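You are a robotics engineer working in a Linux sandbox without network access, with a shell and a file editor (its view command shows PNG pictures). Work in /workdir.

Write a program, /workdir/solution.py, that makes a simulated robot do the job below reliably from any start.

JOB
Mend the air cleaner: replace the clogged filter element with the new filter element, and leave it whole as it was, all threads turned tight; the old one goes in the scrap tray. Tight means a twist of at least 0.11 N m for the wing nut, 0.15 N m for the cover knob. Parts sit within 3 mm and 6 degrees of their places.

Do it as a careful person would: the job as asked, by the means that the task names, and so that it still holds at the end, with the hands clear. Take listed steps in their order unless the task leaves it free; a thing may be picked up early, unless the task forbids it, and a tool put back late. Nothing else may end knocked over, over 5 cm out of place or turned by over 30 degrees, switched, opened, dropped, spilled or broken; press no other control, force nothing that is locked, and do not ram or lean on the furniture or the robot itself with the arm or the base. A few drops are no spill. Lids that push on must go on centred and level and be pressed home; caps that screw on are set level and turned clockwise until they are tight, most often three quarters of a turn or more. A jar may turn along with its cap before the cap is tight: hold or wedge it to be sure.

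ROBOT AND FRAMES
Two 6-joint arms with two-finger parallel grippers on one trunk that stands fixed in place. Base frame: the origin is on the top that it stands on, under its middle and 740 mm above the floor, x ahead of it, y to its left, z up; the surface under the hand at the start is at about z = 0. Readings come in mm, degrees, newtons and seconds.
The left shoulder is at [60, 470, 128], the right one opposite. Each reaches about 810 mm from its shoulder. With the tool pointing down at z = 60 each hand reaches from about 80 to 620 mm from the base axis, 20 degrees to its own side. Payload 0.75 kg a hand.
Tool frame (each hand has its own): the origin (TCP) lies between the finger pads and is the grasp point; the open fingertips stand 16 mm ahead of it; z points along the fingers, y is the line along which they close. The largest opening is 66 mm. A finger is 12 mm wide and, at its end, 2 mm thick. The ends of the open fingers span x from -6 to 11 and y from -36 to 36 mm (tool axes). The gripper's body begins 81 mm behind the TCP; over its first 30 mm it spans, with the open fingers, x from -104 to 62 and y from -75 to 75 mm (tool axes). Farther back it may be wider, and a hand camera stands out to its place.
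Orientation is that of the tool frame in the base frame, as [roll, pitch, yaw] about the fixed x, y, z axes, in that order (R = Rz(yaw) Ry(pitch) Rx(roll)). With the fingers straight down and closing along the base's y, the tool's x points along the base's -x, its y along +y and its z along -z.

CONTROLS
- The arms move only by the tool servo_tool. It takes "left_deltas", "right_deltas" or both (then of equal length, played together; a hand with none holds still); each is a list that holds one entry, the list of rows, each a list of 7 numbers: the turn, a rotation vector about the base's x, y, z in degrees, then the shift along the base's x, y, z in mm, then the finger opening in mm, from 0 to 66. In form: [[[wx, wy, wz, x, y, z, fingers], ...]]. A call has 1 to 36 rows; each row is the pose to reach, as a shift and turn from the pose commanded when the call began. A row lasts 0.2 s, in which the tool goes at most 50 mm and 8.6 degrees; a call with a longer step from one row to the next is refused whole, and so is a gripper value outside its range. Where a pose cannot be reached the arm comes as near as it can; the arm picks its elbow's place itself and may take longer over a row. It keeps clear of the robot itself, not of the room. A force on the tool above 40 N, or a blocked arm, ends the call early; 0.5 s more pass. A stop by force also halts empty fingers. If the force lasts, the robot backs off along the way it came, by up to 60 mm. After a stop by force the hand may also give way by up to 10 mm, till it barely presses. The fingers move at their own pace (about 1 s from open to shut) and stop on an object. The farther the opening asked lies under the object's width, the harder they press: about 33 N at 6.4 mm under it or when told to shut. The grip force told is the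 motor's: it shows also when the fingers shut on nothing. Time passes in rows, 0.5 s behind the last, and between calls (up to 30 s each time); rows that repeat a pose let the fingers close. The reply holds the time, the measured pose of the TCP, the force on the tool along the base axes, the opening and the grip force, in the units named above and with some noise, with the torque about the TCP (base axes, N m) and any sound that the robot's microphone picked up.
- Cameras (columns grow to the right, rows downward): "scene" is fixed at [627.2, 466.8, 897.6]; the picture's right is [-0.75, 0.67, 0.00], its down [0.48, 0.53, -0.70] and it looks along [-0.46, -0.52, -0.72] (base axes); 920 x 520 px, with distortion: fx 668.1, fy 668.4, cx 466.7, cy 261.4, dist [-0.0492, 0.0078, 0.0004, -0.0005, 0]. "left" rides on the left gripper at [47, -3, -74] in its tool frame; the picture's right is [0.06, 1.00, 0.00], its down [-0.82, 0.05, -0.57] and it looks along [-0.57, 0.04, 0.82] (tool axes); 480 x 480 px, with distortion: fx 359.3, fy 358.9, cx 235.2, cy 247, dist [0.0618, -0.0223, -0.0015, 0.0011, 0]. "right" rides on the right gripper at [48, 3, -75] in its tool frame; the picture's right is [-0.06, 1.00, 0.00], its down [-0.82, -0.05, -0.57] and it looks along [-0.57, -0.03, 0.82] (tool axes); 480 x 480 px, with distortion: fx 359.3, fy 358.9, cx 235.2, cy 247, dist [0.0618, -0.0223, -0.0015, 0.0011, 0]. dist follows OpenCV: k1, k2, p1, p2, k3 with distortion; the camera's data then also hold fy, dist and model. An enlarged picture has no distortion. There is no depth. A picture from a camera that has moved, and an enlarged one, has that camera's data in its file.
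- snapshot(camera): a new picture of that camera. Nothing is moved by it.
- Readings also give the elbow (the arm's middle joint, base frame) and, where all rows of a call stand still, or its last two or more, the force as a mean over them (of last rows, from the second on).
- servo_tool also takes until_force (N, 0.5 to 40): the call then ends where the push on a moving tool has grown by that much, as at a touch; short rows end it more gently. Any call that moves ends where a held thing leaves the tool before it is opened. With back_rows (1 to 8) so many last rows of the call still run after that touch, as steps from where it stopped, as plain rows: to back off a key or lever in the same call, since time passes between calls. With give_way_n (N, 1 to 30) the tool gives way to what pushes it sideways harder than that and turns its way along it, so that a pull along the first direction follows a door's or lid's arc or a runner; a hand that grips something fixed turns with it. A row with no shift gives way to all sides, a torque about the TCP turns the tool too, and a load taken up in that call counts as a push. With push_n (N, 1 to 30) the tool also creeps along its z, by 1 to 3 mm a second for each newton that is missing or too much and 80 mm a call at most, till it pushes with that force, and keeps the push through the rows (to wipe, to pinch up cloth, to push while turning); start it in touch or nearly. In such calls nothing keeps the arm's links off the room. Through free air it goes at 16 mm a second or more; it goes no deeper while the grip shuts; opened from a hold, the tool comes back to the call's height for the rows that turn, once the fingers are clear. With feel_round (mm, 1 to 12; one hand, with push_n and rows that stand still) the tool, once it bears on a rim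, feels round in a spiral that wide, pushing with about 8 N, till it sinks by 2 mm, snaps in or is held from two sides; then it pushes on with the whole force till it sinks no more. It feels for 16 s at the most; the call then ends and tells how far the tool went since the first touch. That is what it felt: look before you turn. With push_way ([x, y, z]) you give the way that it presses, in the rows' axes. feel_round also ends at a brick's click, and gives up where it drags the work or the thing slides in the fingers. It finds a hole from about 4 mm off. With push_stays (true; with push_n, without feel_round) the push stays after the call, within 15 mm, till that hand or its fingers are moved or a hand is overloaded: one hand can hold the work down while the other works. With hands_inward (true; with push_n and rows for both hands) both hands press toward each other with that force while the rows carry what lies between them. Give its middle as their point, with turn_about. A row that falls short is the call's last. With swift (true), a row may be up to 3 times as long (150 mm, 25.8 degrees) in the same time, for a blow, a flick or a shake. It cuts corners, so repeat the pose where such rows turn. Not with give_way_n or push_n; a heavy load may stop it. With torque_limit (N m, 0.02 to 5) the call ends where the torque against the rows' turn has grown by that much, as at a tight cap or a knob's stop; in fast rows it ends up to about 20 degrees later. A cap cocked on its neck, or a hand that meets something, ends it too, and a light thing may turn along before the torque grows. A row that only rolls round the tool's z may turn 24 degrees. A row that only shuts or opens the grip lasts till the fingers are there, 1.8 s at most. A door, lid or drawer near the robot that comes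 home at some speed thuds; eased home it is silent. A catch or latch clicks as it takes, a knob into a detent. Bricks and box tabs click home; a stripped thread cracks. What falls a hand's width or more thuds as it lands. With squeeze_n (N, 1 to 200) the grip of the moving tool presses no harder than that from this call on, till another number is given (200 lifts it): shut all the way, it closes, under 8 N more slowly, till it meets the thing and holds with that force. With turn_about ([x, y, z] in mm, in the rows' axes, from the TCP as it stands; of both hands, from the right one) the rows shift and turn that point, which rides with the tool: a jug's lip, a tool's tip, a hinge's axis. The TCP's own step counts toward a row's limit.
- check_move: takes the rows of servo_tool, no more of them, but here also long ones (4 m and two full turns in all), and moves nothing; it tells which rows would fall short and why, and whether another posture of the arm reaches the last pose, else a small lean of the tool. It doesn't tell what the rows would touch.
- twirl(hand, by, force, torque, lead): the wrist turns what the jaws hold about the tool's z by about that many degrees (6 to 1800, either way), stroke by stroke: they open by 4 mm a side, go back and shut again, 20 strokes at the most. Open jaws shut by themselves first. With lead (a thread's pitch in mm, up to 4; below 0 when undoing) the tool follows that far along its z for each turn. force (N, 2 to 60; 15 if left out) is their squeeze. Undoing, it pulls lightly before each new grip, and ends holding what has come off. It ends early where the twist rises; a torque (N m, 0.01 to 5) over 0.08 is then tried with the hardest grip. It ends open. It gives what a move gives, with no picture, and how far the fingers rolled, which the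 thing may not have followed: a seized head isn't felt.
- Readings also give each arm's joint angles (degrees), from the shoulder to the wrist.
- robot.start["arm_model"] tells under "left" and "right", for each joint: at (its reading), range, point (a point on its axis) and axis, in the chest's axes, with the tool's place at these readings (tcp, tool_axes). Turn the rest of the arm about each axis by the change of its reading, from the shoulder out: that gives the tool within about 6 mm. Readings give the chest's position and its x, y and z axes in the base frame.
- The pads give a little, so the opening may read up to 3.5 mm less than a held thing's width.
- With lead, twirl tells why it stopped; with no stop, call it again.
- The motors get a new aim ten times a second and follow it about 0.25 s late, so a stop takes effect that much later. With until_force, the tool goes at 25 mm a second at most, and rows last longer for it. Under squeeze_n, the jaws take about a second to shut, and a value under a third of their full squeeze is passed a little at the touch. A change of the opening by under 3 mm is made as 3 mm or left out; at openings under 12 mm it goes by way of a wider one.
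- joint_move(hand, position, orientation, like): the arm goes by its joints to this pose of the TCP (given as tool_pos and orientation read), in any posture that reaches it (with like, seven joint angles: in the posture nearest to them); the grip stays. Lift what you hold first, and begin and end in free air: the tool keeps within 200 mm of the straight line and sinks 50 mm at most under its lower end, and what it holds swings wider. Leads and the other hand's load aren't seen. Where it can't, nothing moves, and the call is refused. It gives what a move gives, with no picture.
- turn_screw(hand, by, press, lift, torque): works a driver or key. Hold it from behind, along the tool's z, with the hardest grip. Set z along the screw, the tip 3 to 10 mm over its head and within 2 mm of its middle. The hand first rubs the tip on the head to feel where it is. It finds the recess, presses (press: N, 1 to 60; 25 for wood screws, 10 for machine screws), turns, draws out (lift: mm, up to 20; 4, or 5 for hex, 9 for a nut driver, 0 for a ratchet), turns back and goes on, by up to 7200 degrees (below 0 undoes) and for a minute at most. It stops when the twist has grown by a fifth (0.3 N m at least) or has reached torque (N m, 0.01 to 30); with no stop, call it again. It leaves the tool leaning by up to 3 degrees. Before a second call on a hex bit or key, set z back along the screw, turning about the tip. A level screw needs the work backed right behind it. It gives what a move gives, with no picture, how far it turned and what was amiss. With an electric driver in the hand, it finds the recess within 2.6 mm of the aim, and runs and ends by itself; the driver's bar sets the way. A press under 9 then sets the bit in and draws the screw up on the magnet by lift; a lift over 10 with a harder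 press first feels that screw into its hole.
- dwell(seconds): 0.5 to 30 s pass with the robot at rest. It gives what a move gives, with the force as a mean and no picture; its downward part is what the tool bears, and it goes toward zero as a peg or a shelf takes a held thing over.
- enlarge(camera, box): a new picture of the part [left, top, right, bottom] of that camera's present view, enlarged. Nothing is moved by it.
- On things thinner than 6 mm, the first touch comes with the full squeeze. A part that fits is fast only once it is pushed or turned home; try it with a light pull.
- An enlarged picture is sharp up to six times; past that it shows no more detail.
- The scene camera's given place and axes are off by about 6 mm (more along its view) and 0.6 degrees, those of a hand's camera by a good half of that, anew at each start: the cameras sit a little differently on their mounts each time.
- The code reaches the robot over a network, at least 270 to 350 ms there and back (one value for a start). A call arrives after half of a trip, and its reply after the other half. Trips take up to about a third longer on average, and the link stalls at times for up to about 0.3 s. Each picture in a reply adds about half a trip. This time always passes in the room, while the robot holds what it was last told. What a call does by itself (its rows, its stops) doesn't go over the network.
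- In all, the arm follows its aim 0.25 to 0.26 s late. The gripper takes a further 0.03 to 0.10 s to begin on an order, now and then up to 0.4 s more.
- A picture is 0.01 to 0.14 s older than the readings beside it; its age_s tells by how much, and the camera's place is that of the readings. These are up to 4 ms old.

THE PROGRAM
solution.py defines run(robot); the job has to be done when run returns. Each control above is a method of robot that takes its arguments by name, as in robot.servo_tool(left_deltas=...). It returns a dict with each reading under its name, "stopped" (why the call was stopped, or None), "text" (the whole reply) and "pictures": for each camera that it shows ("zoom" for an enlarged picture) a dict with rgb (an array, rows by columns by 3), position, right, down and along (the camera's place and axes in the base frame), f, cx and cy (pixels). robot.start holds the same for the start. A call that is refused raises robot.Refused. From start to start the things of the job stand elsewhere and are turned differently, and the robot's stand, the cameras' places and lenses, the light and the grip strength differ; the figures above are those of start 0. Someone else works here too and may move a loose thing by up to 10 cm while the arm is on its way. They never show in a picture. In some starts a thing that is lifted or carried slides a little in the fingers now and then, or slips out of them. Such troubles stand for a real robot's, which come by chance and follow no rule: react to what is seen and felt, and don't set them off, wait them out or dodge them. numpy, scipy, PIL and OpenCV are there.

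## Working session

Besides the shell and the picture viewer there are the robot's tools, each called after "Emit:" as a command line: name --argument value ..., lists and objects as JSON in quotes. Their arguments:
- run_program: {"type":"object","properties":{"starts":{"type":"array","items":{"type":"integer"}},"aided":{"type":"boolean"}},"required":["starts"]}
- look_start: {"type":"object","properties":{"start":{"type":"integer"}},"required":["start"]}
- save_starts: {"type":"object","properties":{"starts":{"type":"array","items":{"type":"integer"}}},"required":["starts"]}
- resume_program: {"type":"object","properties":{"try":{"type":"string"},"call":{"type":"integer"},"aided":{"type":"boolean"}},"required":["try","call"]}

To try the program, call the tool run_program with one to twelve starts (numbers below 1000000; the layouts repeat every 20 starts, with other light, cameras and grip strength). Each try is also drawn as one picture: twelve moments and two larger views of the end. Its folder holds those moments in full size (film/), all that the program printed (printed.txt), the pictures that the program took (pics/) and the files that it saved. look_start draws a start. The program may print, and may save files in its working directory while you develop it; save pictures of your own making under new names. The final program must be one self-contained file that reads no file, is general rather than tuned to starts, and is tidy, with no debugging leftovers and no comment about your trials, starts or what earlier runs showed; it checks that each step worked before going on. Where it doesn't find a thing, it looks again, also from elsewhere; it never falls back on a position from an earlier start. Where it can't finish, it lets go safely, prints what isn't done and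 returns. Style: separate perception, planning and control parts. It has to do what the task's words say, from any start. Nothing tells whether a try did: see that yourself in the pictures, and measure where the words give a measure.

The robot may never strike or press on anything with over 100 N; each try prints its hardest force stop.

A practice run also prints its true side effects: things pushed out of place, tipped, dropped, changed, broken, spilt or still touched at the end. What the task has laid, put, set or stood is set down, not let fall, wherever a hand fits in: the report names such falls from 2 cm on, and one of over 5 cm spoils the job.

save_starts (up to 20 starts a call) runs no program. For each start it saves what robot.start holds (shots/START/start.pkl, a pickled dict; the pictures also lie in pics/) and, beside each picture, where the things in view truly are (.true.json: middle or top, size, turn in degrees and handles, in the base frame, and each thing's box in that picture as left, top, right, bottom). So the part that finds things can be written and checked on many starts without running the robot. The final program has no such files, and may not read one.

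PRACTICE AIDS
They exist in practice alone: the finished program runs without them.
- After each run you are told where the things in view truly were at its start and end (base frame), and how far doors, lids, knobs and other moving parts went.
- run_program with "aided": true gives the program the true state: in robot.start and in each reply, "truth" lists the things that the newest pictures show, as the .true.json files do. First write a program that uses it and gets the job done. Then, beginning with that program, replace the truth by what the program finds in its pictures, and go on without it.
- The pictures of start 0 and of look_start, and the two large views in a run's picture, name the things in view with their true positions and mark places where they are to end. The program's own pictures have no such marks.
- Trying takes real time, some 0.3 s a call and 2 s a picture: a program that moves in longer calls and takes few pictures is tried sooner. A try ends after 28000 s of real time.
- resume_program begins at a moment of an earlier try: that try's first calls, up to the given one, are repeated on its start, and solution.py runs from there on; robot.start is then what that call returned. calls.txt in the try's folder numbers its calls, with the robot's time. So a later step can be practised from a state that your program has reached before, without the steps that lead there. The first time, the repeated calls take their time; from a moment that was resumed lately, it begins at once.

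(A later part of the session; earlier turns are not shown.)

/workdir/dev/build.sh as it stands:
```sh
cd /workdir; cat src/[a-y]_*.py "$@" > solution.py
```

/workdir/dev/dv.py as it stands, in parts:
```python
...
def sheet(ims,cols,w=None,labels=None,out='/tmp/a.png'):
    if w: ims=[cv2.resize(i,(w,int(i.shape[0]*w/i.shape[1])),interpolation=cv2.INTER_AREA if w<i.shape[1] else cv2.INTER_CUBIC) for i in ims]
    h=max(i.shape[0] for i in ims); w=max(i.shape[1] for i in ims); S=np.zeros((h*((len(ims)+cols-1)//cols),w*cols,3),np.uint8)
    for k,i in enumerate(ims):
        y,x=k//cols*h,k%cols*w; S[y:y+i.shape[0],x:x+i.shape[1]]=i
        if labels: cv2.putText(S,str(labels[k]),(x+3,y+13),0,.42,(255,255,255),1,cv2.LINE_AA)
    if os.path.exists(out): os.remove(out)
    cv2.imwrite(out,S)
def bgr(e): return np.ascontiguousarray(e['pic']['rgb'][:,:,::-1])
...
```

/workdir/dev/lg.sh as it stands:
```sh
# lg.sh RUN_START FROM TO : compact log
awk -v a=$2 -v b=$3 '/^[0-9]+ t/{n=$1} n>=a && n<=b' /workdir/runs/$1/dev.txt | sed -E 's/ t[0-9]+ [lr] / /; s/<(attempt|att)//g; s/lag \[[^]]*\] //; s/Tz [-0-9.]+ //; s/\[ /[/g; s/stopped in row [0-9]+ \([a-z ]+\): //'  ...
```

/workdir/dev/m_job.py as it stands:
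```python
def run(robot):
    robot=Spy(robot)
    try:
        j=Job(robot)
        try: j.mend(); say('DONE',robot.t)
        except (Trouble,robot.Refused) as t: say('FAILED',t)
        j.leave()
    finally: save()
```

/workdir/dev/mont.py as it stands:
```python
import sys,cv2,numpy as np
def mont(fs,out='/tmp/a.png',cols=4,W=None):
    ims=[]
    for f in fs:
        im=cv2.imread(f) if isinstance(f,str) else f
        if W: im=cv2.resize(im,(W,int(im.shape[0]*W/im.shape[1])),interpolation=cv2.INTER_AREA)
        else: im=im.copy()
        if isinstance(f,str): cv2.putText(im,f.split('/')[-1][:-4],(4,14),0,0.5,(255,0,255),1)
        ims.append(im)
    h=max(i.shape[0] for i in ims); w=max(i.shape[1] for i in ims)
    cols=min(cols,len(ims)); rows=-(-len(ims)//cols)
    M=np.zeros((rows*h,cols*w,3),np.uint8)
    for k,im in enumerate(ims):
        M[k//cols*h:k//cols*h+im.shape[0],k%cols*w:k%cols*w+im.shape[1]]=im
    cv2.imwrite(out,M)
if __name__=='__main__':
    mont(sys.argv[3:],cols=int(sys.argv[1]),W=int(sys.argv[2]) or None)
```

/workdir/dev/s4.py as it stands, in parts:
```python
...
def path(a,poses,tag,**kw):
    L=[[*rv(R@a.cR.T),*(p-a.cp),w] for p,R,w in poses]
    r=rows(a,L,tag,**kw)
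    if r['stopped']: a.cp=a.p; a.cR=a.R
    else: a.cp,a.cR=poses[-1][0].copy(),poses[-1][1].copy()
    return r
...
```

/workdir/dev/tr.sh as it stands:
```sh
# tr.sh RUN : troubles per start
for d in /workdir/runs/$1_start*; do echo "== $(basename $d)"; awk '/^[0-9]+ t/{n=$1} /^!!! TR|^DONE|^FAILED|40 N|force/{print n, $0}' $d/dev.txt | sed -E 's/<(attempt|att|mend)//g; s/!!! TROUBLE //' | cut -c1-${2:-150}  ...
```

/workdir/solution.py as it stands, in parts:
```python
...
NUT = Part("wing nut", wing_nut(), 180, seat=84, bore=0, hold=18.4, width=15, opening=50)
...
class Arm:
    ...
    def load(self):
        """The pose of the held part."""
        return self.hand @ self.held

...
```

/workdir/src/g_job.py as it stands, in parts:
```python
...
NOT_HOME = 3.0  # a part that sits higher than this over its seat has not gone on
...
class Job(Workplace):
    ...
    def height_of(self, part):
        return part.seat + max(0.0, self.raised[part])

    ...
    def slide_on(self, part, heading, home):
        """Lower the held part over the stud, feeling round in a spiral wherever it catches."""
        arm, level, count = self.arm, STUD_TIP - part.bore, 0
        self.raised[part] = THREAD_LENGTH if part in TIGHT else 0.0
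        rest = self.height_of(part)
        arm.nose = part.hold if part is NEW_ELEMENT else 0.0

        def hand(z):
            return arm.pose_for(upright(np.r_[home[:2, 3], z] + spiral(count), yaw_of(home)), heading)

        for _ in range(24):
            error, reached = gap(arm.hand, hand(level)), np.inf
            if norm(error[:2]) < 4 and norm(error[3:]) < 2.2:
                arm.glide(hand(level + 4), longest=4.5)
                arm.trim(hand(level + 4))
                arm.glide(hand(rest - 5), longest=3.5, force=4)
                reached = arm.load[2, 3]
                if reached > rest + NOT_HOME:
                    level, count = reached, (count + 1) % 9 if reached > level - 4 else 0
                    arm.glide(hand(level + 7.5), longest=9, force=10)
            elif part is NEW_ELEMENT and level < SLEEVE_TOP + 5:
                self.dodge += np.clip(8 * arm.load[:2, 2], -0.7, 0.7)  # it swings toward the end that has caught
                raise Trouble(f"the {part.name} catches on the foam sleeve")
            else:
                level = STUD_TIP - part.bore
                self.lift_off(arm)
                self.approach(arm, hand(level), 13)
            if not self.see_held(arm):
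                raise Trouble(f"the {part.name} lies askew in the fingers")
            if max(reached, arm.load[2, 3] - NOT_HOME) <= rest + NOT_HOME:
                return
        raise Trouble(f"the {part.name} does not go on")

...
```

```bash
cd /workdir; sh dev/lg.sh 036_start19 945 985 170; echo; sh dev/lg.sh 036_start10 1405 1440 170
```

```text
945 glide<slide_on<install [219.5 60.8 141.6] h87 tl0.2 F [1 0 4] w 15.4  
946 glide<slide_on<install [219.2 60.4 136.7] h87 tl0.3 F [1 -1 3] w 15.4  
947 trim<slide_on<install [220.4 60.9 136.3] h87 tl0.1 F [0 1 1] w 15.4  
948 trim<slide_on<install [219.8 60.4 136.2] h88 tl0.2 F [2 -4 2] w 15.4  
949 glide<slide_on<install [218.8 60.3 133.3] h87 tl0.4 F [1 -1 4] w 15.4  
950 glide<slide_on<install [219.6 60.1 132.3] h87 tl0.2 F [2 -3 12] w 15.4  
951 glide<slide_on<install [219.4 61.6 138.1] h87 tl0.1 F [1 -2 -6] w 15.4  
952 glide<slide_on<install [219.2 61.3 140.4] h87 tl0.1 F [0 -3 -4] w 15.4  
SEE wing nut see_held<slide_on c0.86 s0.97 v0.74 [219.7 60.1 125.2] moved [0.2 -0.5 1.3 1.2 -0.1 0.9] ERR [0.1 -2.2 1.8] yaw -0.4 tilt 1.0/2
SEE wing nut see_held<slide_on c0.86 s0.97 v0.75 [219.8 59.5 125.9] moved [0.2 -1.1 2.1 0.1 0. 1. ] ERR [0.1 -2.7 2.6] yaw -0.3 tilt 0.5/2
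954 glide<slide_on<install [218.4 61.4 137.7] h87 tl0.6 F [1 -1 5] w 15.4  
955 glide<slide_on<install [218.4 61.9 134.3] h87 tl0.6 F [1 -1 4] w 15.4  
956 trim<slide_on<install [219.6 62.3 134. ] h87 tl0.5 F [0 -1 1] w 15.4  
957 trim<slide_on<install [219.1 62.2 133.7] h87 tl0.6 F [1 -1 1] w 15.4  
958 glide<slide_on<install [219. 61.4 130.7] h87 tl0.3 F [1 -1 3] w 15.4  
959 glide<slide_on<install [219. 61.9 126.8] h87 tl0.5 F [0 0 4] w 15.4  
960 glide<slide_on<install [218.5 62.4 122.3] h87 tl0.4 F [0 0 4] w 15.4  
961 glide<slide_on<install [219.2 61.8 119. ] h87 tl0.4 F [-1 -1 4] w 15.4  
962 glide<slide_on<install [218.9 62.2 115.5] h87 tl0.4 F [1 -2 4] w 15.4  
963 glide<slide_on<install [219.2 61.8 112. ] h87 tl0.4 F [0 -1 3] w 15.4  
964 glide<slide_on<install [217.9 61.5 109.1] h87 tl0.2 F [2 -4 11] w 14.6  
965 glide<slide_on<install [218.4 61.8 113.1] h87 tl0.8 F [0 1 -6] w 14.7  
966 glide<slide_on<install [218.8 61. 117.8] h87 tl0.7 F [1 -2 -6] w 14.5  
SEE wing nut see_held<slide_on c0.72 s0.83 v0.46 [220.2 59.5 101.2] moved [-0.2 -0.6 -2.3 -1.2 0.5 -25. ] ERR [-0.5 -2.5 1.9] yaw 0.2 tilt 1.0/0
SEE wing nut see_held<slide_on c0.73 s0.82 v0.47 [220.3 60.2 100.5] moved [-0.1 0. -3. 0.2 0.1 -25.4] ERR [-0.5 -2.1 1.2] yaw -0.2 tilt 0.7/0
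968 glide<slide_on<install [219.1 60.9 116.7] h87 tl0.9 F [0 -2 4] w 14.5  
969 trim<slide_on<install [219.4 61.4 116.3] h88 tl0.9 F [0 1 2] w 14.5  
970 glide<slide_on<install [219.5 61. 113.4] h87 tl1.0 F [0 -2 5] w 14.5  
971 glide<slide_on<install [217.6 61.2 111.2] h87 tl1.0 F [2 -2 1] w 14.5 the force on the tool passed its limit at 40 N (the readings are from after the 
SEE wing nut see_held<slide_on c0.77 s0.77 v0.50 [219. 60.6 94.3] moved [-0.2 0.3 0.4 -1.4 0.6 5.2] ERR [-0.7 -2.5 1. ] yaw 0.3 tilt 0.8/1
SEE wing nut see_held<slide_on c0.78 s0.81 v0.50 [219.1 61.3 93.5] moved [-0. 1. -0.4 -0.2 -0.1 4.9] ERR [-0.7 -2. 0.2] yaw -0.0 tilt 0.8/1
973 roll<screw_tight<install [218.7 64.2 110.4] h-93 tl1.2 F [-5 9 -7] w 14.5  
974 relax<release<screw_tight [218.7 64.2 111.1] h-92 tl2.3 F [-4 8 -14] w 14.6  
975 grip<release<screw_tight [219. 63.9 112.1] h-92 tl2.3 F [2 -3 -3] w 50.5  
976 travel<grasp_to_turn<screw_tight [219.7 60.7 126.6] h87 tl0.7 F [1 0 -2] w 50.5  
SEE wing nut sight_on_stud<see_on_stud c0.83 s0.86 v0.88 [219.8 61.6 92.2] moved [0.1 -1.6 2. 0.2 -0.1 -23.1] ERR [0.1 -1.6 0.9] yaw -0.1 tilt 0.2/0
978 travel<grasp_to_turn<screw_tight [218.5 63.3 126.8] h67 tl0.2 F [-3 6 -1] w 50.5  
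979 grip<grasp_to_turn<screw_tight [218.6 63.3 126.9] h67 tl0.2 F [-1 2 0] w 22.6  
980 glide<grasp_to_turn<screw_tight [219.3 62.5 126.7] h67 tl0.4 F [-1 2 2] w 22.6  
981 glide<grasp_to_turn<screw_tight [220.1 62.2 125.7] h67 tl0.7 F [1 -3 4] w 22.6  
982 glide<grasp_to_turn<screw_tight [220.1 62.5 124.8] h67 tl0.7 F [0 -2 4] w 22.6  
983 glide<grasp_to_turn<screw_tight [219.5 62.4 123.2] h66 tl0.7 F [1 -2 4] w 22.6  
984 glide<grasp_to_turn<screw_tight [219.4 62.3 122.3] h66 tl0.8 F [1 -3 3] w 22.6  
985 glide<grasp_to_turn<screw_tight [219.8 62.4 121.9] h67 tl0.9 F [1 0 4] w 22.6  

1405 glide<slide_on<install [229. 77.3 117.7] h-89 tl6.0 F [0 0 5] w 33.7  
1406 glide<slide_on<install [229. 77.5 114.4] h-89 tl6.1 F [1 -3 4] w 33.7  
1407 glide<slide_on<install [229.4 77.8 111.5] h-90 tl6.1 F [0 -2 4] w 33.7  
1408 glide<slide_on<install [229.2 77.6 109. ] h-90 tl6.1 F [0 -1 5] w 33.7  
1409 glide<slide_on<install [229.1 77.7 106.5] h-90 tl6.2 F [1 -2 4] w 33.7  
1410 glide<slide_on<install [229.3 77.8 105.9] h-90 tl6.2 F [1 -2 10] w 33.7  
1411 glide<slide_on<install [228.9 79.2 114.2] h-90 tl6.1 F [1 0 -7] w 33.7  
SEE wide washer see_held<slide_on c0.90 s0.81 v0.66 [230.4 80.1 99.9] moved [-0.1 0.4 1.7 6.7 0.2 2. ] ERR [-0.3 2.5 1.8] yaw 0.0 tilt 7.7/3
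1413 glide<lift_off<slide_on [229.1 79. 122.2] h-90 tl6.2 F [0 -1 -7] w 33.7  
1414 glide<lift_off<slide_on [229.3 78.4 129.4] h-90 tl6.0 F [-1 0 -7] w 33.7  
1415 glide<lift_off<slide_on [230.3 79. 137. ] h-90 tl5.7 F [1 -1 -6] w 33.7  
1416 glide<lift_off<slide_on [230.2 79.6 143.1] h-90 tl5.8 F [1 -1 -7] w 33.7  
1417 travel<fly<approach [227.7 79.7 169.7] h-90 tl13.6 F [6 -12 3] w 33.7  
1418 hover<approach<slide_on [229.5 79.6 161.7] h-90 tl14.1 F [1 -2 4] w 33.7  
1419 hover<approach<slide_on [229.8 80.1 153.5] h-90 tl13.7 F [1 -1 4] w 33.7  
1420 hover<approach<slide_on [229.5 79. 145.9] h-89 tl13.5 F [1 0 5] w 33.7  
SEE wide washer see_held<slide_on c0.91 s1.00 v0.77 [230.3 78. 130.1] moved [0.1 0.3 -0.5 -3.9 -0.2 -0.7] ERR [-0.4 2.8 1.1] yaw 0.0 tilt 3.7/4
SEE wide washer see_held<slide_on c0.90 s0.88 v0.76 [230.3 79.9 132.5] moved [0.1 2.2 1.9 -0.1 -0. 0.1] ERR [-0.3 4.6 3.5] yaw 0.0 tilt 0.4/4
1422 glide<slide_on<install [229.8 77. 141.5] h-89 tl13.4 F [1 0 4] w 33.7  
1423 glide<slide_on<install [229.6 76.9 139. ] h-89 tl13.5 F [1 -1 5] w 33.7  
1424 glide<slide_on<install [229.7 76.9 137.5] h-89 tl13.6 F [0 -1 4] w 33.7  
1425 glide<slide_on<install [229.2 77.3 134.1] h-90 tl13.5 F [1 -2 4] w 33.7  
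1426 trim<slide_on<install [228.6 77. 133.9] h-89 tl13.6 F [-2 3 0] w 33.7  
1427 trim<slide_on<install [229. 77.2 133.9] h-90 tl13.6 F [-2 4 -2] w 33.7  
1428 trim<slide_on<install [229.8 76.5 134.1] h-89 tl13.8 F [4 -6 1] w 33.7  
1429 trim<slide_on<install [229.8 76.5 134.1] h-89 tl13.8 F [4 -8 0] w 33.7  
1430 trim<slide_on<install [228. 77.8 134. ] h-90 tl13.5 F [0 0 -3] w 33.7  
1431 trim<slide_on<install [228.4 77.8 134.1] h-90 tl13.5 F [0 -2 -1] w 33.7  
1432 glide<slide_on<install [229.6 76.9 132.7] h-89 tl13.8 F [1 -3 5] w 33.7  
1433 glide<slide_on<install [229.1 76.8 131.2] h-90 tl14.0 F [2 -5 8] w 33.7  
1434 glide<slide_on<install [229. 76.6 130. ] h-90 tl14.2 F [3 -5 9] w 33.6  
1435 glide<slide_on<install [228.8 77.8 138.6] h-90 tl13.8 F [0 -1 -6] w 33.6  
SEE wide washer see_held<slide_on c0.45 s0.21 v0.75 [230.6 72.3 127.6] moved [0.9 -6.5 1.3 1. 0.1 -0.4] ERR [0.9 -2.1 4.6] yaw 0.0 tilt 0.8/31
SEE wide washer see_held<slide_on c0.44 s0.21 v0.74 [230.4 72.1 127.7] moved [0.7 -6.7 1.3 0. 0. -0.1] ERR [0.7 -2.3 4.7] yaw 0.0 tilt 0.4/31
!!! TROUBLE slide_on<install the wide washer lies askew in the fingers
1437 travel<fly<view_from [272.1 282.4 224. ] h-42 tl0.5 F [6 -5 3] w 33.6  
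1439 travel<fly<approach [319.8 237.7 57.4] h-90 tl13.4 F [1 -1 4] w 33.6  
1440 hover<approach<set_down [321.1 238.7 47.7] h-90 tl13.4 F [1 -1 6] w 33.6  
```

```bash
cd /workdir; grep -n "=== STEP" runs/036_start10/dev.txt; sh dev/lg.sh 036_start10 1130 1410 170 | grep -v "^[0-9]* trim" | awk '/SEE/ || /F \[[-0-9]+ [-0-9]+ (9|[1-9][0-9])\]/ || /grip|rise|TROUBLE|STEP/' | cut -c1-160 | head -120
```

```text
61:=== STEP remove cover knob call 48 t 83.8
197:=== STEP remove cover call 183 t 294.3
244:=== STEP remove wing nut call 229 t 356.4
439:=== STEP remove wide washer call 423 t 638.0
477:=== STEP remove sealing washer call 460 t 686.6
517:=== STEP remove clogged filter element call 499 t 740.3
567:=== STEP install new filter element call 548 t 802.5
1109:=== STEP install sealing washer call 1061 t 1476.0
1405:=== STEP install wide washer call 1336 t 1773.4
1679:=== STEP install wing nut call 1593 t 2073.6
1954:=== STEP install cover call 1863 t 2460.6
1998:=== STEP install cover knob call 1901 t 2506.9
2158:=== STEP scrap clogged filter element call 2054 t 2762.5
1132 glide<slide_on<install [229.2 75.9 104.5] h-90 tl5.7 F [3 -7 11] w 27.3  
SEE sealing washer see_held<slide_on c0.87 s1.00 v0.70 [230.8 78.8 96.9] moved [-0. 0.5 0.8 3.5 0.2 0.4] ERR [-0. 1.1 -0.1] yaw 0.0 tilt 5.4/8
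SEE sealing washer see_held<slide_on c0.88 s1.00 v0.71 [230.8 78.4 96.1] moved [0. 0.1 0.1 0. 0. 0.2] ERR [0. 0.9 -0.9] yaw 0.0 tilt 2.7/8
SEE sealing washer see_held<slide_on c0.86 s1.00 v0.69 [230.7 79.2 131.1] moved [0. 0.5 0.9 2.4 0.1 0.7] ERR [0.1 1.7 -0.9] yaw 0.0 tilt 2.4/6
SEE sealing washer see_held<slide_on c0.85 s1.00 v0.70 [230.7 79. 130.7] moved [0. 0.2 0.4 0. 0. -0.2] ERR [0.1 1.6 -1.3] yaw 0.0 tilt 0.3/6
1161 glide<slide_on<install [229.4 76.1 104. ] h-90 tl4.5 F [1 -5 13] w 27.4  
SEE sealing washer see_held<slide_on c0.87 s1.00 v0.69 [230.5 78.6 97.1] moved [-0. 0.5 0.7 2.7 0.1 1.2] ERR [-0.2 2. 0.1] yaw 0.0 tilt 3.7/7
SEE sealing washer see_held<slide_on c0.87 s1.00 v0.69 [230.5 78.2 96.5] moved [-0. 0.1 0.2 0. 0. 0.6] ERR [-0.2 1.8 -0.5] yaw 0.0 tilt 1.1/7
1171 glide<slide_on<install [229.3 75.9 104. ] h-90 tl5.7 F [0 -4 9] w 27.3  
SEE sealing washer see_held<slide_on c0.87 s1.00 v0.69 [230.7 78.8 96.5] moved [-0. 0.4 0.7 2.7 0.2 0.8] ERR [-0. 1.2 -0.5] yaw 0.0 tilt 4.3/7
SEE sealing washer see_held<slide_on c0.87 s1.00 v0.69 [230.7 78.5 96. ] moved [0. 0.1 0.2 0. 0. -0.2] ERR [-0. 1.1 -1. ] yaw 0.0 tilt 1.8/7
1180 glide<slide_on<install [229.1 75.6 103.8] h-90 tl6.0 F [0 -4 9] w 27.2  
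SEE sealing washer see_held<slide_on c0.88 s1.00 v0.68 [230.6 78.7 96.7] moved [-0. 0.5 0.7 2.8 0.1 1.6] ERR [-0.2 2. -0.3] yaw 0.0 tilt 5.1/7
SEE sealing washer see_held<slide_on c0.88 s1.00 v0.69 [230.6 78.4 96.1] moved [-0. 0.2 0.1 0. -0. 0.3] ERR [-0.2 1.9 -0.9] yaw 0.0 tilt 2.8/7
SEE sealing washer see_held<slide_on c0.86 s1.00 v0.69 [231.2 77.7 129.8] moved [0. 0.4 0.7 1.7 0.1 0.6] ERR [-0.5 2.2 -0.2] yaw 0.0 tilt 1.8/4
SEE sealing washer see_held<slide_on c0.86 s1.00 v0.69 [231.2 77.5 129.4] moved [0. 0.2 0.4 0. 0. -0.2] ERR [-0.5 2.1 -0.6] yaw 0.0 tilt 0.2/4
1198 glide<slide_on<install [229.8 74.6 130.4] h-90 tl4.5 F [2 -4 12] w 27.3  
SEE sealing washer see_held<slide_on c0.86 s0.99 v0.69 [232.1 80.2 124.9] moved [-0. 0.2 0.2 2.6 0.1 1.3] ERR [-0.5 1.6 -0.1] yaw 0.0 tilt 3.4/6
SEE sealing washer see_held<slide_on c0.86 s0.98 v0.70 [232.2 79.9 124.4] moved [-0. -0.1 -0.3 0. 0. 0.6] ERR [-0.5 1.5 -0.6] yaw 0.0 tilt 0.9/6
1209 glide<slide_on<install [231.5 76. 131.4] h-90 tl4.6 F [1 0 9] w 27.2  
SEE sealing washer see_held<slide_on c0.85 s1.00 v0.68 [230. 78. 124.6] moved [-0. 0.3 0.7 2.5 0.2 0.9] ERR [0.4 1.4 -0.4] yaw 0.0 tilt 2.9/6
SEE sealing washer see_held<slide_on c0.85 s1.00 v0.69 [230. 77.7 124.1] moved [0. 0.1 0.2 0. 0. -0.2] ERR [0.4 1.3 -0.9] yaw 0.0 tilt 0.5/6
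1229 glide<slide_on<install [228.5 75.6 102.5] h-90 tl3.8 F [1 -4 10] w 27.3  
SEE sealing washer see_held<slide_on c0.87 s1.00 v0.63 [230.5 78.6 94.8] moved [-0.1 0.3 0.3 4.1 0.3 0.8] ERR [-0.2 1.9 -0.2] yaw 0.0 tilt 4.8/8
SEE sealing washer see_held<slide_on c0.86 s1.00 v0.68 [231.8 78.8 130.3] moved [0. 0.3 0.5 0.6 0.1 1.8] ERR [0.1 1.4 0.3] yaw 0.0 tilt 0.7/2
SEE sealing washer see_held<slide_on c0.86 s1.00 v0.68 [231.8 78.6 130.2] moved [0. 0.2 0.3 0. 0. 1.2] ERR [0.1 1.3 0.2] yaw 0.0 tilt 0.1/2
1261 glide<slide_on<install [229.1 76.1 103.1] h-90 tl1.3 F [1 -6 12] w 27.3  
SEE sealing washer see_held<slide_on c0.86 s1.00 v0.62 [231. 78.5 97.1] moved [-0.1 0.5 1.1 1.9 0.2 1.5] ERR [0.2 1.9 0.1] yaw 0.0 tilt 3.3/5
SEE sealing washer see_held<slide_on c0.86 s1.00 v0.64 [231. 78.2 96.6] moved [-0.1 0.2 0.7 0. 0. 0.3] ERR [0.2 1.8 -0.4] yaw 0.0 tilt 1.6/5
1275 glide<slide_on<install [229. 75.3 102.1] h-90 tl3.0 F [1 -4 11] w 27.3  
SEE sealing washer see_held<slide_on c0.89 s1.00 v0.60 [230.9 79.3 96.4] moved [-0. 1.1 1. 5. 0.5 1.9] ERR [0.1 1.5 -0.6] yaw 0.0 tilt 6.9/9
SEE sealing washer see_held<slide_on c0.88 s1.00 v0.68 [230. 79. 129.9] moved [-0. 0.3 0.4 0.6 0. 1.2] ERR [0.4 1.6 -0.1] yaw 0.0 tilt 0.7/2
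SEE sealing washer see_held<slide_on c0.87 s1.00 v0.68 [230. 78.9 129.7] moved [0. 0.2 0.3 0. -0. 1.5] ERR [0.4 1.5 -0.3] yaw 0.0 tilt 0.2/2
1292 glide<slide_on<install [229.5 76.9 127.7] h-90 tl5.3 F [0 -1 13] w 26.9  
SEE sealing washer see_held<slide_on c0.87 s1.00 v0.67 [232.1 75.5 126.7] moved [-0. 0.4 0.5 2.1 0.3 2.2] ERR [0.5 2. -0.3] yaw 0.0 tilt 2.1/3
SEE sealing washer see_held<slide_on c0.88 s1.00 v0.68 [232.2 74.9 125.9] moved [-0. -0.2 -0.3 0.1 0. 0.3] ERR [0.4 1.5 -1.1] yaw 0.0 tilt 0.1/3
1298 glide<slide_on<install [230. 75.6 128. ] h-90 tl4.6 F [2 -5 13] w 26.9  
SEE sealing washer see_held<slide_on c0.88 s1.00 v0.67 [232.2 79. 124.6] moved [-0. 0.6 0.8 2.4 0.4 2.1] ERR [-0.5 1.4 -0.4] yaw 0.0 tilt 3.1/5
SEE sealing washer see_held<slide_on c0.88 s1.00 v0.68 [232.3 78.4 123.7] moved [0. -0.1 -0.1 0.1 0. -0.1] ERR [-0.5 0.9 -1.3] yaw 0.0 tilt 0.8/5
1303 glide<slide_on<install [231.1 77.4 129.2] h-90 tl3.9 F [1 -2 11] w 26.9  
SEE sealing washer see_held<slide_on c0.87 s1.00 v0.67 [230.2 78.3 124. ] moved [-0.1 0.6 1. 2.3 0.3 2.1] ERR [0.6 1.7 0. ] yaw 0.0 tilt 3.6/5
SEE sealing washer see_held<slide_on c0.87 s1.00 v0.68 [230.3 77.7 123.1] moved [-0. 0.1 0.1 0.1 0. 0.1] ERR [0.6 1.3 -0.9] yaw 0.0 tilt 1.4/5
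1330 glide<slide_on<install [228.2 76.5 87.9] h-90 tl5.2 F [0 0 10] w 26.7  
SEE sealing washer see_held<slide_on c0.87 s1.00 v0.56 [229.6 78.7 74.5] moved [-0.1 0.5 0.7 1.9 0.3 2.4] ERR [-0. 1.1 -0.5] yaw 0.0 tilt 2.5/4
SEE sealing washer see_held<slide_on c0.87 s1.00 v0.58 [229.6 78.2 73.9] moved [-0. 0.1 0.1 0.1 0. -0.7] ERR [-0.1 0.8 -1.1] yaw 0.0 tilt 0.6/4
1333 grip<release<install [228.4 76.6 89.9] h-90 tl4.9 F [-1 2 -1] w 43.8  
1334 rise<install [228.4 76.6 115.9] h-90 tl4.8 F [0 -1 -7] w 43.8  
SEE sealing washer sight_on_stud<seek_on_stud c0.91 s1.00 v0.89 [228.8 78.8 72.4] moved [0.2 1.4 0.4 -0.1 0. -0.3] ERR [0.2 1.4 0.4] yaw 0.0 tilt 0.1/0
=== STEP install wide washer call 1336 t 1773.4
SEE wide washer see_on_bench<pick c0.82 s0.90 v1.00 [161.6 287.9 -1.7] moved [0.8 -16.5 -1.7 0. 0. 1.3] ERR [0.3 1. -1.7] yaw 0.0 tilt 0.0/0
SEE wide washer see_on_bench<pick c0.83 s0.99 v1.00 [161.7 288.5 -1.9] moved [0.1 0.6 -0.2 -0. 0. -0.9] ERR [0.4 1.6 -1.9] yaw 0.0 tilt 0.0/0
1359 glide<pick<install [162.4 287.3 15.1] h-89 tl0.4 F [2 0 13] w 57.8  
SEE wide washer see_on_bench<pick c0.89 s1.00 v1.00 [162. 289.3 -0.6] moved [0.3 0.8 1.3 -0.1 0. -0.7] ERR [0.7 2.4 -0.6] yaw 0.0 tilt 0.1/0
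1362 grip<grasp<pick [162. 286.9 16.4] h-89 tl0.4 F [-1 4 0] w 33.7  
1363 rise<pick<install [163. 286.7 57.5] h-89 tl0.4 F [0 -1 -8] w 33.7  
SEE wide washer see_held<slide_on c0.90 s0.96 v0.77 [231. 78.3 132.5] moved [-0. 0.5 1.9 0.6 0. 1.5] ERR [0.3 1.9 1.5] yaw 0.0 tilt 0.9/0
SEE wide washer see_held<slide_on c0.91 s0.94 v0.77 [231. 78.2 132.2] moved [-0. 0.4 1.6 0. 0. -0.1] ERR [0.3 1.9 1.2] yaw 0.0 tilt 0.3/0
1383 glide<slide_on<install [228.3 75.7 104.7] h-90 tl0.8 F [1 -4 11] w 33.7  
SEE wide washer see_held<slide_on c0.93 s0.91 v0.69 [230.1 79.1 95.7] moved [0. -0. -1.1 6.7 0.1 1.2] ERR [0.4 1.5 -0.3] yaw 0.0 tilt 7.4/9
SEE wide washer see_held<slide_on c0.91 s1.00 v0.77 [231.7 78.1 131.1] moved [-0.1 0.8 1.3 1.8 0. 0.6] ERR [0.1 1.7 1.1] yaw 0.0 tilt 2.2/2
SEE wide washer see_held<slide_on c0.91 s1.00 v0.77 [231.8 77.6 130.3] moved [-0.1 0.3 0.5 0.1 0. -0.3] ERR [0.1 1.2 0.3] yaw 0.0 tilt 0.6/2
1410 glide<slide_on<install [229.3 77.8 105.9] h-90 tl6.2 F [1 -2 10] w 33.7  
```

```bash
cd /workdir; python - <<'EOF'
p='src/g_job.py'; s=open(p).read()
s=s.replace("""        rest = self.height_of(part)
        arm.nose""","""        rest = self.height_of(part)
        enough = rest + NOT_HOME * (2 if part is NUT else 1)
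        arm.nose""")
s=s.replace("if reached > rest + NOT_HOME:\n                    level","if reached > enough:\n                    level")
s=s.replace("if max(reached, arm.load[2, 3] - NOT_HOME) <= rest + NOT_HOME:","if max(reached, arm.load[2, 3] - NOT_HOME) <= enough:")
open(p,'w').write(s)
EOF
grep -n "enough" src/g_job.py; cp -r src old/src_037; sh dev/build.sh dev/hook.py dev/m_job.py; python -c "import ast;ast.parse(open('solution.py').read())"
```

```text
369:        enough = rest + NOT_HOME * (2 if part is NUT else 1)
382:                if reached > enough:
394:            if max(reached, arm.load[2, 3] - NOT_HOME) <= enough:
```

Emit:
run_program --starts '[10,12,18,19,6,0,1,3]' --aided true

```text
start 10: the program ran to its end; ended at 1773 s after 1199 calls; force stops 0; side effects: none; picture: runs/037_start10/film.png
truly, at the start (base frame, mm): new filter element middle [345.0, 239.0, 23.0], turned 151.0 degrees; air cleaner cover middle [230.0, 70.0, 68.0], turned -90.0 degrees; cover knob middle [230.0, 70.0, 121.0], turned -90.0 degrees; scrap top [350.0, -200.0, 4.0], turned -90.0 degrees; scrap tray middle [350.0, -200.0, 15.0], turned -90.0 degrees; leaflet middle [598.0, 67.0, 133.0], turned -82.0 degrees
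truly, at the end (base frame, mm): air cleaner cover middle [230.0, 69.0, 68.0], turned -90.0 degrees; cover knob middle [230.0, 70.0, 121.0], turned -97.0 degrees; clogged filter element middle [350.0, -200.0, 27.0], turned -90.0 degrees; scrap top [350.0, -200.0, 4.0], turned -90.0 degrees; scrap tray middle [350.0, -200.0, 15.0], turned -90.0 degrees

start 12: the program ran to its end; ended at 1781 s after 1221 calls; force stops 0; side effects: none; picture: runs/037_start12/film.png
truly, at the start (base frame, mm): new filter element middle [229.0, 246.0, 23.0], turned 56.0 degrees; air cleaner cover middle [230.0, 70.0, 68.0], turned -90.0 degrees; cover knob middle [230.0, 70.0, 121.0], turned -90.0 degrees; scrap top [350.0, -200.0, 4.0], turned -90.0 degrees; scrap tray middle [350.0, -200.0, 15.0], turned -90.0 degrees; leaflet middle [561.0, -10.0, 133.0], turned -87.0 degrees
truly, at the end (base frame, mm): air cleaner cover middle [230.0, 70.0, 68.0], turned -90.0 degrees; cover knob middle [230.0, 70.0, 121.0], turned -93.0 degrees; clogged filter element middle [346.0, -201.0, 27.0], turned -90.0 degrees; scrap top [350.0, -200.0, 4.0], turned -90.0 degrees; scrap tray middle [350.0, -200.0, 15.0], turned -90.0 degrees

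start 18: the program ran to its end; ended at 1842 s after 1244 calls; force stops 0; side effects: none; picture: runs/037_start18/film.png
truly, at the start (base frame, mm): new filter element middle [328.0, 159.0, 23.0], turned 93.0 degrees; air cleaner cover middle [180.0, 120.0, 68.0], turned -90.0 degrees; cover knob middle [180.0, 120.0, 121.0], turned -90.0 degrees; scrap top [300.0, -150.0, 4.0], turned -90.0 degrees; scrap tray middle [300.0, -150.0, 15.0], turned -90.0 degrees; leaflet middle [551.0, 183.0, 133.0], turned -90.0 degrees
truly, at the end (base frame, mm): air cleaner cover middle [180.0, 120.0, 68.0], turned -90.0 degrees; cover knob middle [180.0, 120.0, 121.0], turned -94.0 degrees; clogged filter element middle [300.0, -149.0, 27.0], turned -90.0 degrees; scrap top [300.0, -150.0, 4.0], turned -90.0 degrees; scrap tray middle [300.0, -150.0, 15.0], turned -90.0 degrees; leaflet middle [551.0, 183.0, 133.0], turned -90.0 degrees

start 19: the program ran to its end; ended at 1856 s after 1264 calls; force stops 0; side effects: none; picture: runs/037_start19/film.png
truly, at the start (base frame, mm): new filter element middle [359.0, 153.0, 23.0], turned -64.0 degrees; air cleaner cover middle [230.0, 70.0, 68.0], turned -90.0 degrees; cover knob middle [230.0, 70.0, 121.0], turned -90.0 degrees; scrap top [350.0, -200.0, 4.0], turned -90.0 degrees; scrap tray middle [350.0, -200.0, 15.0], turned -90.0 degrees; leaflet middle [603.0, 168.0, 133.0], turned -85.0 degrees
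truly, at the end (base frame, mm): air cleaner cover middle [230.0, 69.0, 68.0], turned -90.0 degrees; cover knob middle [230.0, 70.0, 121.0], turned -95.0 degrees; clogged filter element middle [349.0, -201.0, 27.0], turned -90.0 degrees; scrap top [350.0, -200.0, 4.0], turned -90.0 degrees; scrap tray middle [350.0, -200.0, 15.0], turned -90.0 degrees

start 6: the program ran to its end; ended at 1745 s after 1197 calls; force stops 0; side effects: none; picture: runs/037_start6/film.png
truly, at the start (base frame, mm): new filter element middle [338.0, 220.0, 23.0], turned 36.0 degrees; air cleaner cover middle [230.0, 70.0, 68.0], turned -90.0 degrees; cover knob middle [230.0, 70.0, 121.0], turned -90.0 degrees; scrap top [350.0, -200.0, 4.0], turned -90.0 degrees; scrap tray middle [350.0, -200.0, 15.0], turned -90.0 degrees; leaflet middle [522.0, 189.0, 133.0], turned -90.0 degrees
truly, at the end (base frame, mm): air cleaner cover middle [230.0, 71.0, 68.0], turned -91.0 degrees; cover knob middle [230.0, 70.0, 121.0], turned -94.0 degrees; clogged filter element middle [348.0, -197.0, 27.0], turned -90.0 degrees; scrap top [350.0, -200.0, 4.0], turned -90.0 degrees; scrap tray middle [350.0, -200.0, 15.0], turned -90.0 degrees; leaflet middle [522.0, 189.0, 133.0], turned -90.0 degrees

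start 0: the program ran to its end; ended at 1679 s after 1194 calls; force stops 0; side effects: none; picture: runs/037_start0/film.png
truly, at the start (base frame, mm): new filter element middle [122.0, -273.0, 23.0], turned 36.0 degrees; air cleaner cover middle [170.0, -70.0, 68.0], turned 90.0 degrees; cover knob middle [170.0, -70.0, 121.0], turned 90.0 degrees; scrap top [50.0, 200.0, 4.0], turned 90.0 degrees
truly, at the end (base frame, mm): air cleaner cover middle [170.0, -69.0, 68.0], turned 90.0 degrees; cover knob middle [170.0, -70.0, 121.0], turned -114.0 degrees; clogged filter element middle [49.0, 201.0, 27.0], turned 90.0 degrees; scrap top [50.0, 200.0, 4.0], turned 90.0 degrees; scrap tray middle [50.0, 200.0, 15.0], turned 90.0 degrees

start 1: the program ran to its end; ended at 1725 s after 1189 calls; force stops 0; side effects: none; picture: runs/037_start1/film.png
truly, at the start (base frame, mm): new filter element middle [119.0, -272.0, 23.0], turned 6.0 degrees; air cleaner cover middle [220.0, -120.0, 68.0], turned 90.0 degrees; cover knob middle [220.0, -120.0, 121.0], turned 90.0 degrees; scrap top [100.0, 150.0, 4.0], turned 90.0 degrees
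truly, at the end (base frame, mm): air cleaner cover middle [220.0, -119.0, 68.0], turned 90.0 degrees; cover knob middle [220.0, -120.0, 121.0], turned -120.0 degrees; clogged filter element middle [101.0, 150.0, 27.0], turned 90.0 degrees; scrap top [100.0, 150.0, 4.0], turned 90.0 degrees; scrap tray middle [100.0, 150.0, 15.0], turned 90.0 degrees

start 3: the program ran to its end; ended at 1917 s after 1315 calls; force stops 0; side effects: none; picture: runs/037_start3/film.png
truly, at the start (base frame, mm): new filter element middle [213.0, 212.0, 23.0], turned -123.0 degrees; air cleaner cover middle [180.0, 20.0, 68.0], turned -90.0 degrees; cover knob middle [180.0, 20.0, 121.0], turned -90.0 degrees; scrap top [300.0, -250.0, 4.0], turned -90.0 degrees; scrap tray middle [300.0, -250.0, 15.0], turned -90.0 degrees; leaflet middle [503.0, 149.0, 133.0], turned -108.0 degrees
truly, at the end (base frame, mm): air cleaner cover middle [180.0, 19.0, 68.0], turned -89.0 degrees; cover knob middle [180.0, 20.0, 121.0], turned -88.0 degrees; clogged filter element middle [300.0, -250.0, 27.0], turned -90.0 degrees; scrap top [300.0, -250.0, 4.0], turned -90.0 degrees; scrap tray middle [300.0, -250.0, 15.0], turned -90.0 degrees; leaflet middle [503.0, 149.0, 133.0], turned -108.0 degrees
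```

```bash
cd /workdir; sh dev/tr.sh 037; cd dev; python t_ins.py 037 | tail -30; grep -h "END" ../runs/037_start*/dev.txt | head -80
```

```text
== 037_start0
1190 DONE 1674.8
== 037_start1
1185 DONE 1721.0
== 037_start10
1195 DONE 1768.4
== 037_start12
1217 DONE 1777.2
== 037_start18
1240 DONE 1837.9
== 037_start19
1260 DONE 1852.1
== 037_start3
1311 DONE 1912.9
== 037_start6
1193 DONE 1741.0
/037_start0 ok    errdiff [-0.2 -0.7] mv -0.1 0.1/0 along [-0.2 -0.4 -1.1] lat [-0.1 -0.7  0.3] z 57.0 pitch 0.0 zend 25
/037_start1 ok    errdiff [-0.2 -1. ] mv -0.4 0.1/0 along [-0.5 -0.3 -0.6] lat [-0.4 -0.4 -0.2] z 56.0 pitch -0.0 zend 25
037_start10 ok    errdiff [-0.4 -0.4] mv -0.1 0.2/0 along [0.2 0.6 0.6] lat [ 0.2 -0.  -1.2] z 60.0 pitch -0.2 zend 26
037_start12 ok    errdiff [ 0.4 -0.5] mv -0.2 0.2/0 along [ 0.2 -0.6 -0.4] lat [-0.7 -0.1 -0. ] z 59.0 pitch -0.3 zend 26
037_start18 ok    errdiff [ 0.2 -0.7] mv -0.5 0.2/0 along [-0.   0.8  0.5] lat [-0.  -0.2 -0.1] z 57.0 pitch -0.4 zend 25
037_start19 ok    errdiff [-0.7 -1. ] mv -0.7 0.2/0 along [ 0.4 -0.1  0.8] lat [0.5 0.5 0.2] z 57.0 pitch -0.1 zend 26
/037_start3 ok    errdiff [-0.  -0.4] mv -0.3 0.3/1 along [-0.4 -0.3  0.7] lat [0.5 0.3 0.3] z 58.0 pitch -0.1 zend 26
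/037_start6 ok    errdiff [-0.1 -0.8] mv -0.3 0.3/0 along [-1.1 -0.9 -1.3] lat [0.4 0.  0.6] z 59.0 pitch -0.4 zend 26
END new filter element [ 0. -1. 49.] yaw 90.0 tilt 0
END foam sleeve [ 0. 0. 43.] yaw 90.0 tilt 0
END new filter element [ 0. -1. 49.] yaw 90.0 tilt 0
END foam sleeve [ 0. 0. 43.] yaw 90.0 tilt 0
END sealing washer [ 0. 0. 76.] yaw 101.0 tilt 0
END new filter element [ 0. -1. 49.] yaw 90.0 tilt 0
END foam sleeve [ 0. 0. 43.] yaw 90.0 tilt 0
END wide washer [-0. 1. 82.] yaw 90.0 tilt 0
END new filter element [ 0. -1. 49.] yaw 90.0 tilt 0
END foam sleeve [ 0. 0. 43.] yaw 90.0 tilt 0
END wide washer [-0. 1. 82.] yaw 90.0 tilt 0
END wing nut [ 0. 0. 93.] yaw 94.0 tilt 0
END new filter element [ 0. -1. 49.] yaw 90.0 tilt 0
END air cleaner cover [-0. 1. 68.] yaw 90.0 tilt 0
END new filter element [ 0. -1. 49.] yaw 90.0 tilt 0
END air cleaner cover [-0. 1. 68.] yaw 90.0 tilt 0
END cover knob [ 0. 0. 121.] yaw -114.0 tilt 0
END new filter element [-1. -1. 49.] yaw 89.0 tilt 0
END foam sleeve [-1. -1. 43.] yaw 90.0 tilt 0
END new filter element [-1. 0. 49.] yaw 90.0 tilt 0
END foam sleeve [-1. -1. 43.] yaw 90.0 tilt 0
END sealing washer [ 0. 0. 76.] yaw 89.0 tilt 0
END new filter element [ 0. 0. 49.] yaw 90.0 tilt 0
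END foam sleeve [-1. 0. 43.] yaw 90.0 tilt 0
END sealing washer [ 0. 1. 76.] yaw 89.0 tilt 0
END wide washer [ 1. 1. 82.] yaw 90.0 tilt 0
END new filter element [ 0. 0. 49.] yaw 89.0 tilt 0
END foam sleeve [-1. 0. 43.] yaw 90.0 tilt 0
END wide washer [ 1. 1. 82.] yaw 84.0 tilt 0
END wing nut [ 0. 0. 93.] yaw -154.0 tilt 0
END new filter element [ 0. 0. 49.] yaw 89.0 tilt 0
END wide washer [ 1. 1. 82.] yaw 84.0 tilt 0
END air cleaner cover [ 0. 1. 68.] yaw 90.0 tilt 0
END new filter element [ 0. 0. 49.] yaw 89.0 tilt 0
END air cleaner cover [ 0. 1. 68.] yaw 90.0 tilt 0
END cover knob [ 0. 0. 121.] yaw -120.0 tilt 0
END new filter element [ 0. 0. 49.] yaw 90.0 tilt 0
END foam sleeve [ 0. 0. 43.] yaw -90.0 tilt 0
END new filter element [ 0. 0. 49.] yaw 90.0 tilt 0
END foam sleeve [ 0. 0. 43.] yaw -90.0 tilt 0
END sealing washer [-1. 1. 76.] yaw -89.0 tilt 0
END new filter element [ 0. 0. 49.] yaw 90.0 tilt 0
END foam sleeve [ 0. 0. 43.] yaw -90.0 tilt 0
END sealing washer [-1. 1. 76.] yaw -89.0 tilt 0
END wide washer [ 1. -1. 82.] yaw -90.0 tilt 0
END new filter element [ 0. 0. 49.] yaw 90.0 tilt 0
END foam sleeve [ 0. 0. 43.] yaw -90.0 tilt 0
END wide washer [ 0. -1. 82.] yaw -94.0 tilt 0
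END wing nut [ 0. 0. 93.] yaw -122.0 tilt 0
END new filter element [ 0. 0. 49.] yaw 90.0 tilt 0
END wide washer [ 0. -1. 82.] yaw -94.0 tilt 0
END air cleaner cover [ 0. -1. 68.] yaw -90.0 tilt 0
END new filter element [ 0. 0. 49.] yaw 90.0 tilt 0
END air cleaner cover [ 0. -1. 68.] yaw -90.0 tilt 0
END cover knob [ 0. 0. 121.] yaw -97.0 tilt 0
END new filter element [ 1. -0. 49.] yaw 90.0 tilt 0
END foam sleeve [ 0. 0. 43.] yaw -90.0 tilt 0
END new filter element [ 1. -0. 49.] yaw 90.0 tilt 0
END foam sleeve [ 0. 0. 43.] yaw -90.0 tilt 0
END sealing washer [ 0. 0. 76.] yaw -84.0 tilt 0
END new filter element [ 1. -0. 49.] yaw 90.0 tilt 0
END foam sleeve [ 0. 0. 43.] yaw -90.0 tilt 0
END wide washer [-0. -1. 82.] yaw -86.0 tilt 0
END new filter element [ 1. -0. 49.] yaw 90.0 tilt 0
END foam sleeve [ 1. -0. 43.] yaw -90.0 tilt 0
END wide washer [ 0. 0. 82.] yaw -86.0 tilt 0
END wing nut [ 0. 0. 93.] yaw 2.0 tilt 0
END new filter element [ 1. -0. 49.] yaw 90.0 tilt 0
END wide washer [ 0. 0. 82.] yaw -86.0 tilt 0
END air cleaner cover [ 0. 0. 68.] yaw -90.0 tilt 0
END new filter element [ 1. -0. 49.] yaw 90.0 tilt 0
END air cleaner cover [ 0. 0. 68.] yaw -90.0 tilt 0
END cover knob [ 0. 0. 121.] yaw -93.0 tilt 0
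END new filter element [-1. -0. 49.] yaw 90.0 tilt 0
END foam sleeve [-1. -0. 43.] yaw -90.0 tilt 0
END new filter element [-1. -0. 49.] yaw 90.0 tilt 0
END foam sleeve [-1. -0. 43.] yaw -90.0 tilt 0
END sealing washer [-0. 1. 76.] yaw -89.0 tilt 0
END new filter element [-1. -0. 49.] yaw 90.0 tilt 0
END foam sleeve [-1. -0. 43.] yaw -90.0 tilt 0
```

```bash
cd /workdir; for d in runs/037_start*; do echo "== $d"; awk '/=== STEP/{s=$4" "$5} / (roll|wind)</{ if (s ~ /wing|knob/ && $0 ~ /screw_tight|wind_up/) { match($0,/Tz [-0-9.]+/); t=substr($0,RSTART+3,RLENGTH-3); match($0,/ h-?[0-9]+/); h=substr($0,RSTART+2,RLENGTH-2); k=($4 ~ /^wind/)?"w":"R"; out[s]=out[s]" "k t"@"h } } END{for(s in out) print s":"out[s]}' $d/dev.txt | awk '{n=NF; printf "%s %s ...", $1,$2; for(i=(n>20?n-17:3);i<=n;i++) printf " %s",$i; print ""}'; done
```

```text
== runs/037_start0
cover knob: ... R0.05@-81 R0.05@-80 R0.01@-81 R0.04@-81 R0.06@-81 R0.03@-80 R0.02@-80 R0.03@-80 R-0.03@-80 R0.1@-80 R0.04@-80 R-0.14@-79 w0.19@-81 w0.24@-84 w0.32@-87 w0.43@-91
wing nut: ... R0.06@-80 R-0.02@-80 R0.03@-80 R0.03@-80 R-0.01@-80 R0.01@-81 R0.0@-80 R0.02@-81 R0.06@-80 R0.02@-80 R0.0@-80 R0.15@-80 R-0.15@76 w0.22@75 w0.25@71 w0.32@67
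== runs/037_start1
cover knob: ... R0.03@-89 R0.04@-89 R0.09@-89 R0.06@-89 R0.07@-90 R0.02@-90 R0.06@-89 R0.04@-89 R0.06@-89 R0.0@-89 R0.05@-90 R-0.03@-88 w0.26@-91 w0.33@-94 w0.47@-97
wing nut: ... R0.09@-89 R0.05@-89 R0.1@-89 R-0.05@-90 R0.07@-89 R0.0@-89 R0.1@-89 R0.08@-90 R0.08@-89 R-0.17@29 w0.15@28 w0.12@23 w0.23@20 w0.25@16 w0.2@12 w0.29@8 w0.26@4 w0.36@0
== runs/037_start10
cover knob: ... R0.03@-91 R0.04@-91 R0.11@-91 R0.06@-91 R0.02@-91 R0.03@-92 R0.07@-91 R0.05@-91 R0.01@-91 R0.04@-92 R0.08@-91 R0.05@-91 R-0.19@67 w0.28@65 w0.34@62
wing nut: ... R0.08@-91 R0.01@-91 R0.04@-91 R0.07@-91 R0.09@-91 R0.08@-91 R0.08@-91 R-0.01@-91 R0.11@-91 R0.04@-91 R0.05@-91 R0.16@-91 R-0.05@40 w0.24@38 w0.28@34 w0.31@31
== runs/037_start12
cover knob: ... R0.09@-92 R0.06@-92 R0.04@-93 R0.05@-92 R0.02@-92 R0.02@-92 R0.04@-92 R0.05@-92 R0.04@-93 R0.03@-92 R0.08@-92 R0.1@-93 R-0.23@68 w0.22@67 w0.38@64
wing nut: ... R0.04@-92 R0.03@-93 R0.05@-92 R0.06@-93 R0.05@-92 R0.08@-92 R0.06@-93 R0.04@-92 R0.04@-93 R0.04@-93 R0.05@-93 R0.11@-92 R-0.02@-18 w0.28@-20 w0.29@-24 w0.26@-28 w0.29@-32 w0.36@-36
== runs/037_start18
cover knob: ... R0.09@-95 R0.02@-95 R-0.02@-95 R0.06@-95 R0.04@-95 R0.05@-96 R0.06@-95 R0.05@-95 R0.04@-95 R0.05@-95 R0.08@-95 R0.04@-96 R-0.36@62 w0.29@62 w0.41@59
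wing nut: ... R0.05@-95 R0.06@-96 R0.06@-95 R-0.02@-96 R0.06@-95 R0.04@-96 R0.04@-95 R0.01@-95 R0.05@-95 R0.05@-96 R-0.02@-96 R0.04@-95 R-0.12@39 w0.17@38 w0.27@34 w0.34@30
== runs/037_start19
cover knob: ... R0.07@-92 R0.0@-93 R0.04@-93 R0.06@-93 R0.04@-92 R0.05@-93 R0.08@-93 R0.04@-92 R0.07@-93 R0.07@-93 R0.07@-92 R0.04@-92 R-0.22@75 w0.19@73 w0.28@70 w0.3@66 w0.42@63
wing nut: ... R0.03@-93 R0.03@-93 R0.05@-93 R0.03@-93 R0.01@-93 R0.03@-93 R-0.01@-93 R0.03@-93 R0.04@-93 R0.03@-92 R0.06@-93 R0.07@-93 R0.18@-91 R0.02@40 w0.21@37 w0.28@34 w0.32@30
== runs/037_start3
cover knob: ... R0.07@-100 R0.03@-100 R0.01@-100 R0.04@-100 R0.04@-100 R0.07@-100 R0.1@-100 R0.0@-100 R0.07@-100 R0.06@-100 R0.02@-100 R0.18@-100 R-0.29@73 w0.32@73 w0.41@69
wing nut: ... R-0.02@-100 R0.06@-100 R0.04@-100 R0.07@-100 R0.04@-100 R0.03@-100 R0.05@-100 R0.03@-100 R0.04@-100 R0.04@-100 R0.04@-100 R0.1@-100 R-0.13@61 w0.2@60 w0.31@56
== runs/037_start6
cover knob: ... R0.07@-90 R0.04@-91 R0.04@-91 R-0.02@-91 R-0.02@-91 R-0.03@-91 R0.01@-91 R0.02@-91 R0.04@-91 R0.05@-91 R0.08@-91 R0.04@-91 R-0.2@65 w0.36@65
wing nut: ... R-0.03@-91 R0.07@-91 R0.03@-91 R0.0@-91 R-0.01@-91 R0.05@-91 R0.06@-91 R-0.03@-91 R0.04@-91 R0.02@-91 R0.03@-91 R0.03@-90 R-0.15@39 w0.3@38 w0.32@34
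```

```bash
cd /workdir/dev; cat > /tmp/e.py <<'EOF'
import sys; sys.path.insert(0,'/workdir/dev')
from dv import *
ims=[]; lab=[]
for run in ('037_start10','037_start0'):
    L=load(run)
    for e in L:
        if any(x[0]=='new filter element' for x in e['seen']) and e['by'].startswith(('pick','view_from<view_of<checked','view_from<seek')):
            ims.append(bgr(e)); lab.append('%s %d %s'%(run,e['n'],e['by'][:20]))
sheet(ims[:8],4,360,lab)
EOF
python /tmp/e.py
```

```text
(no output)
```

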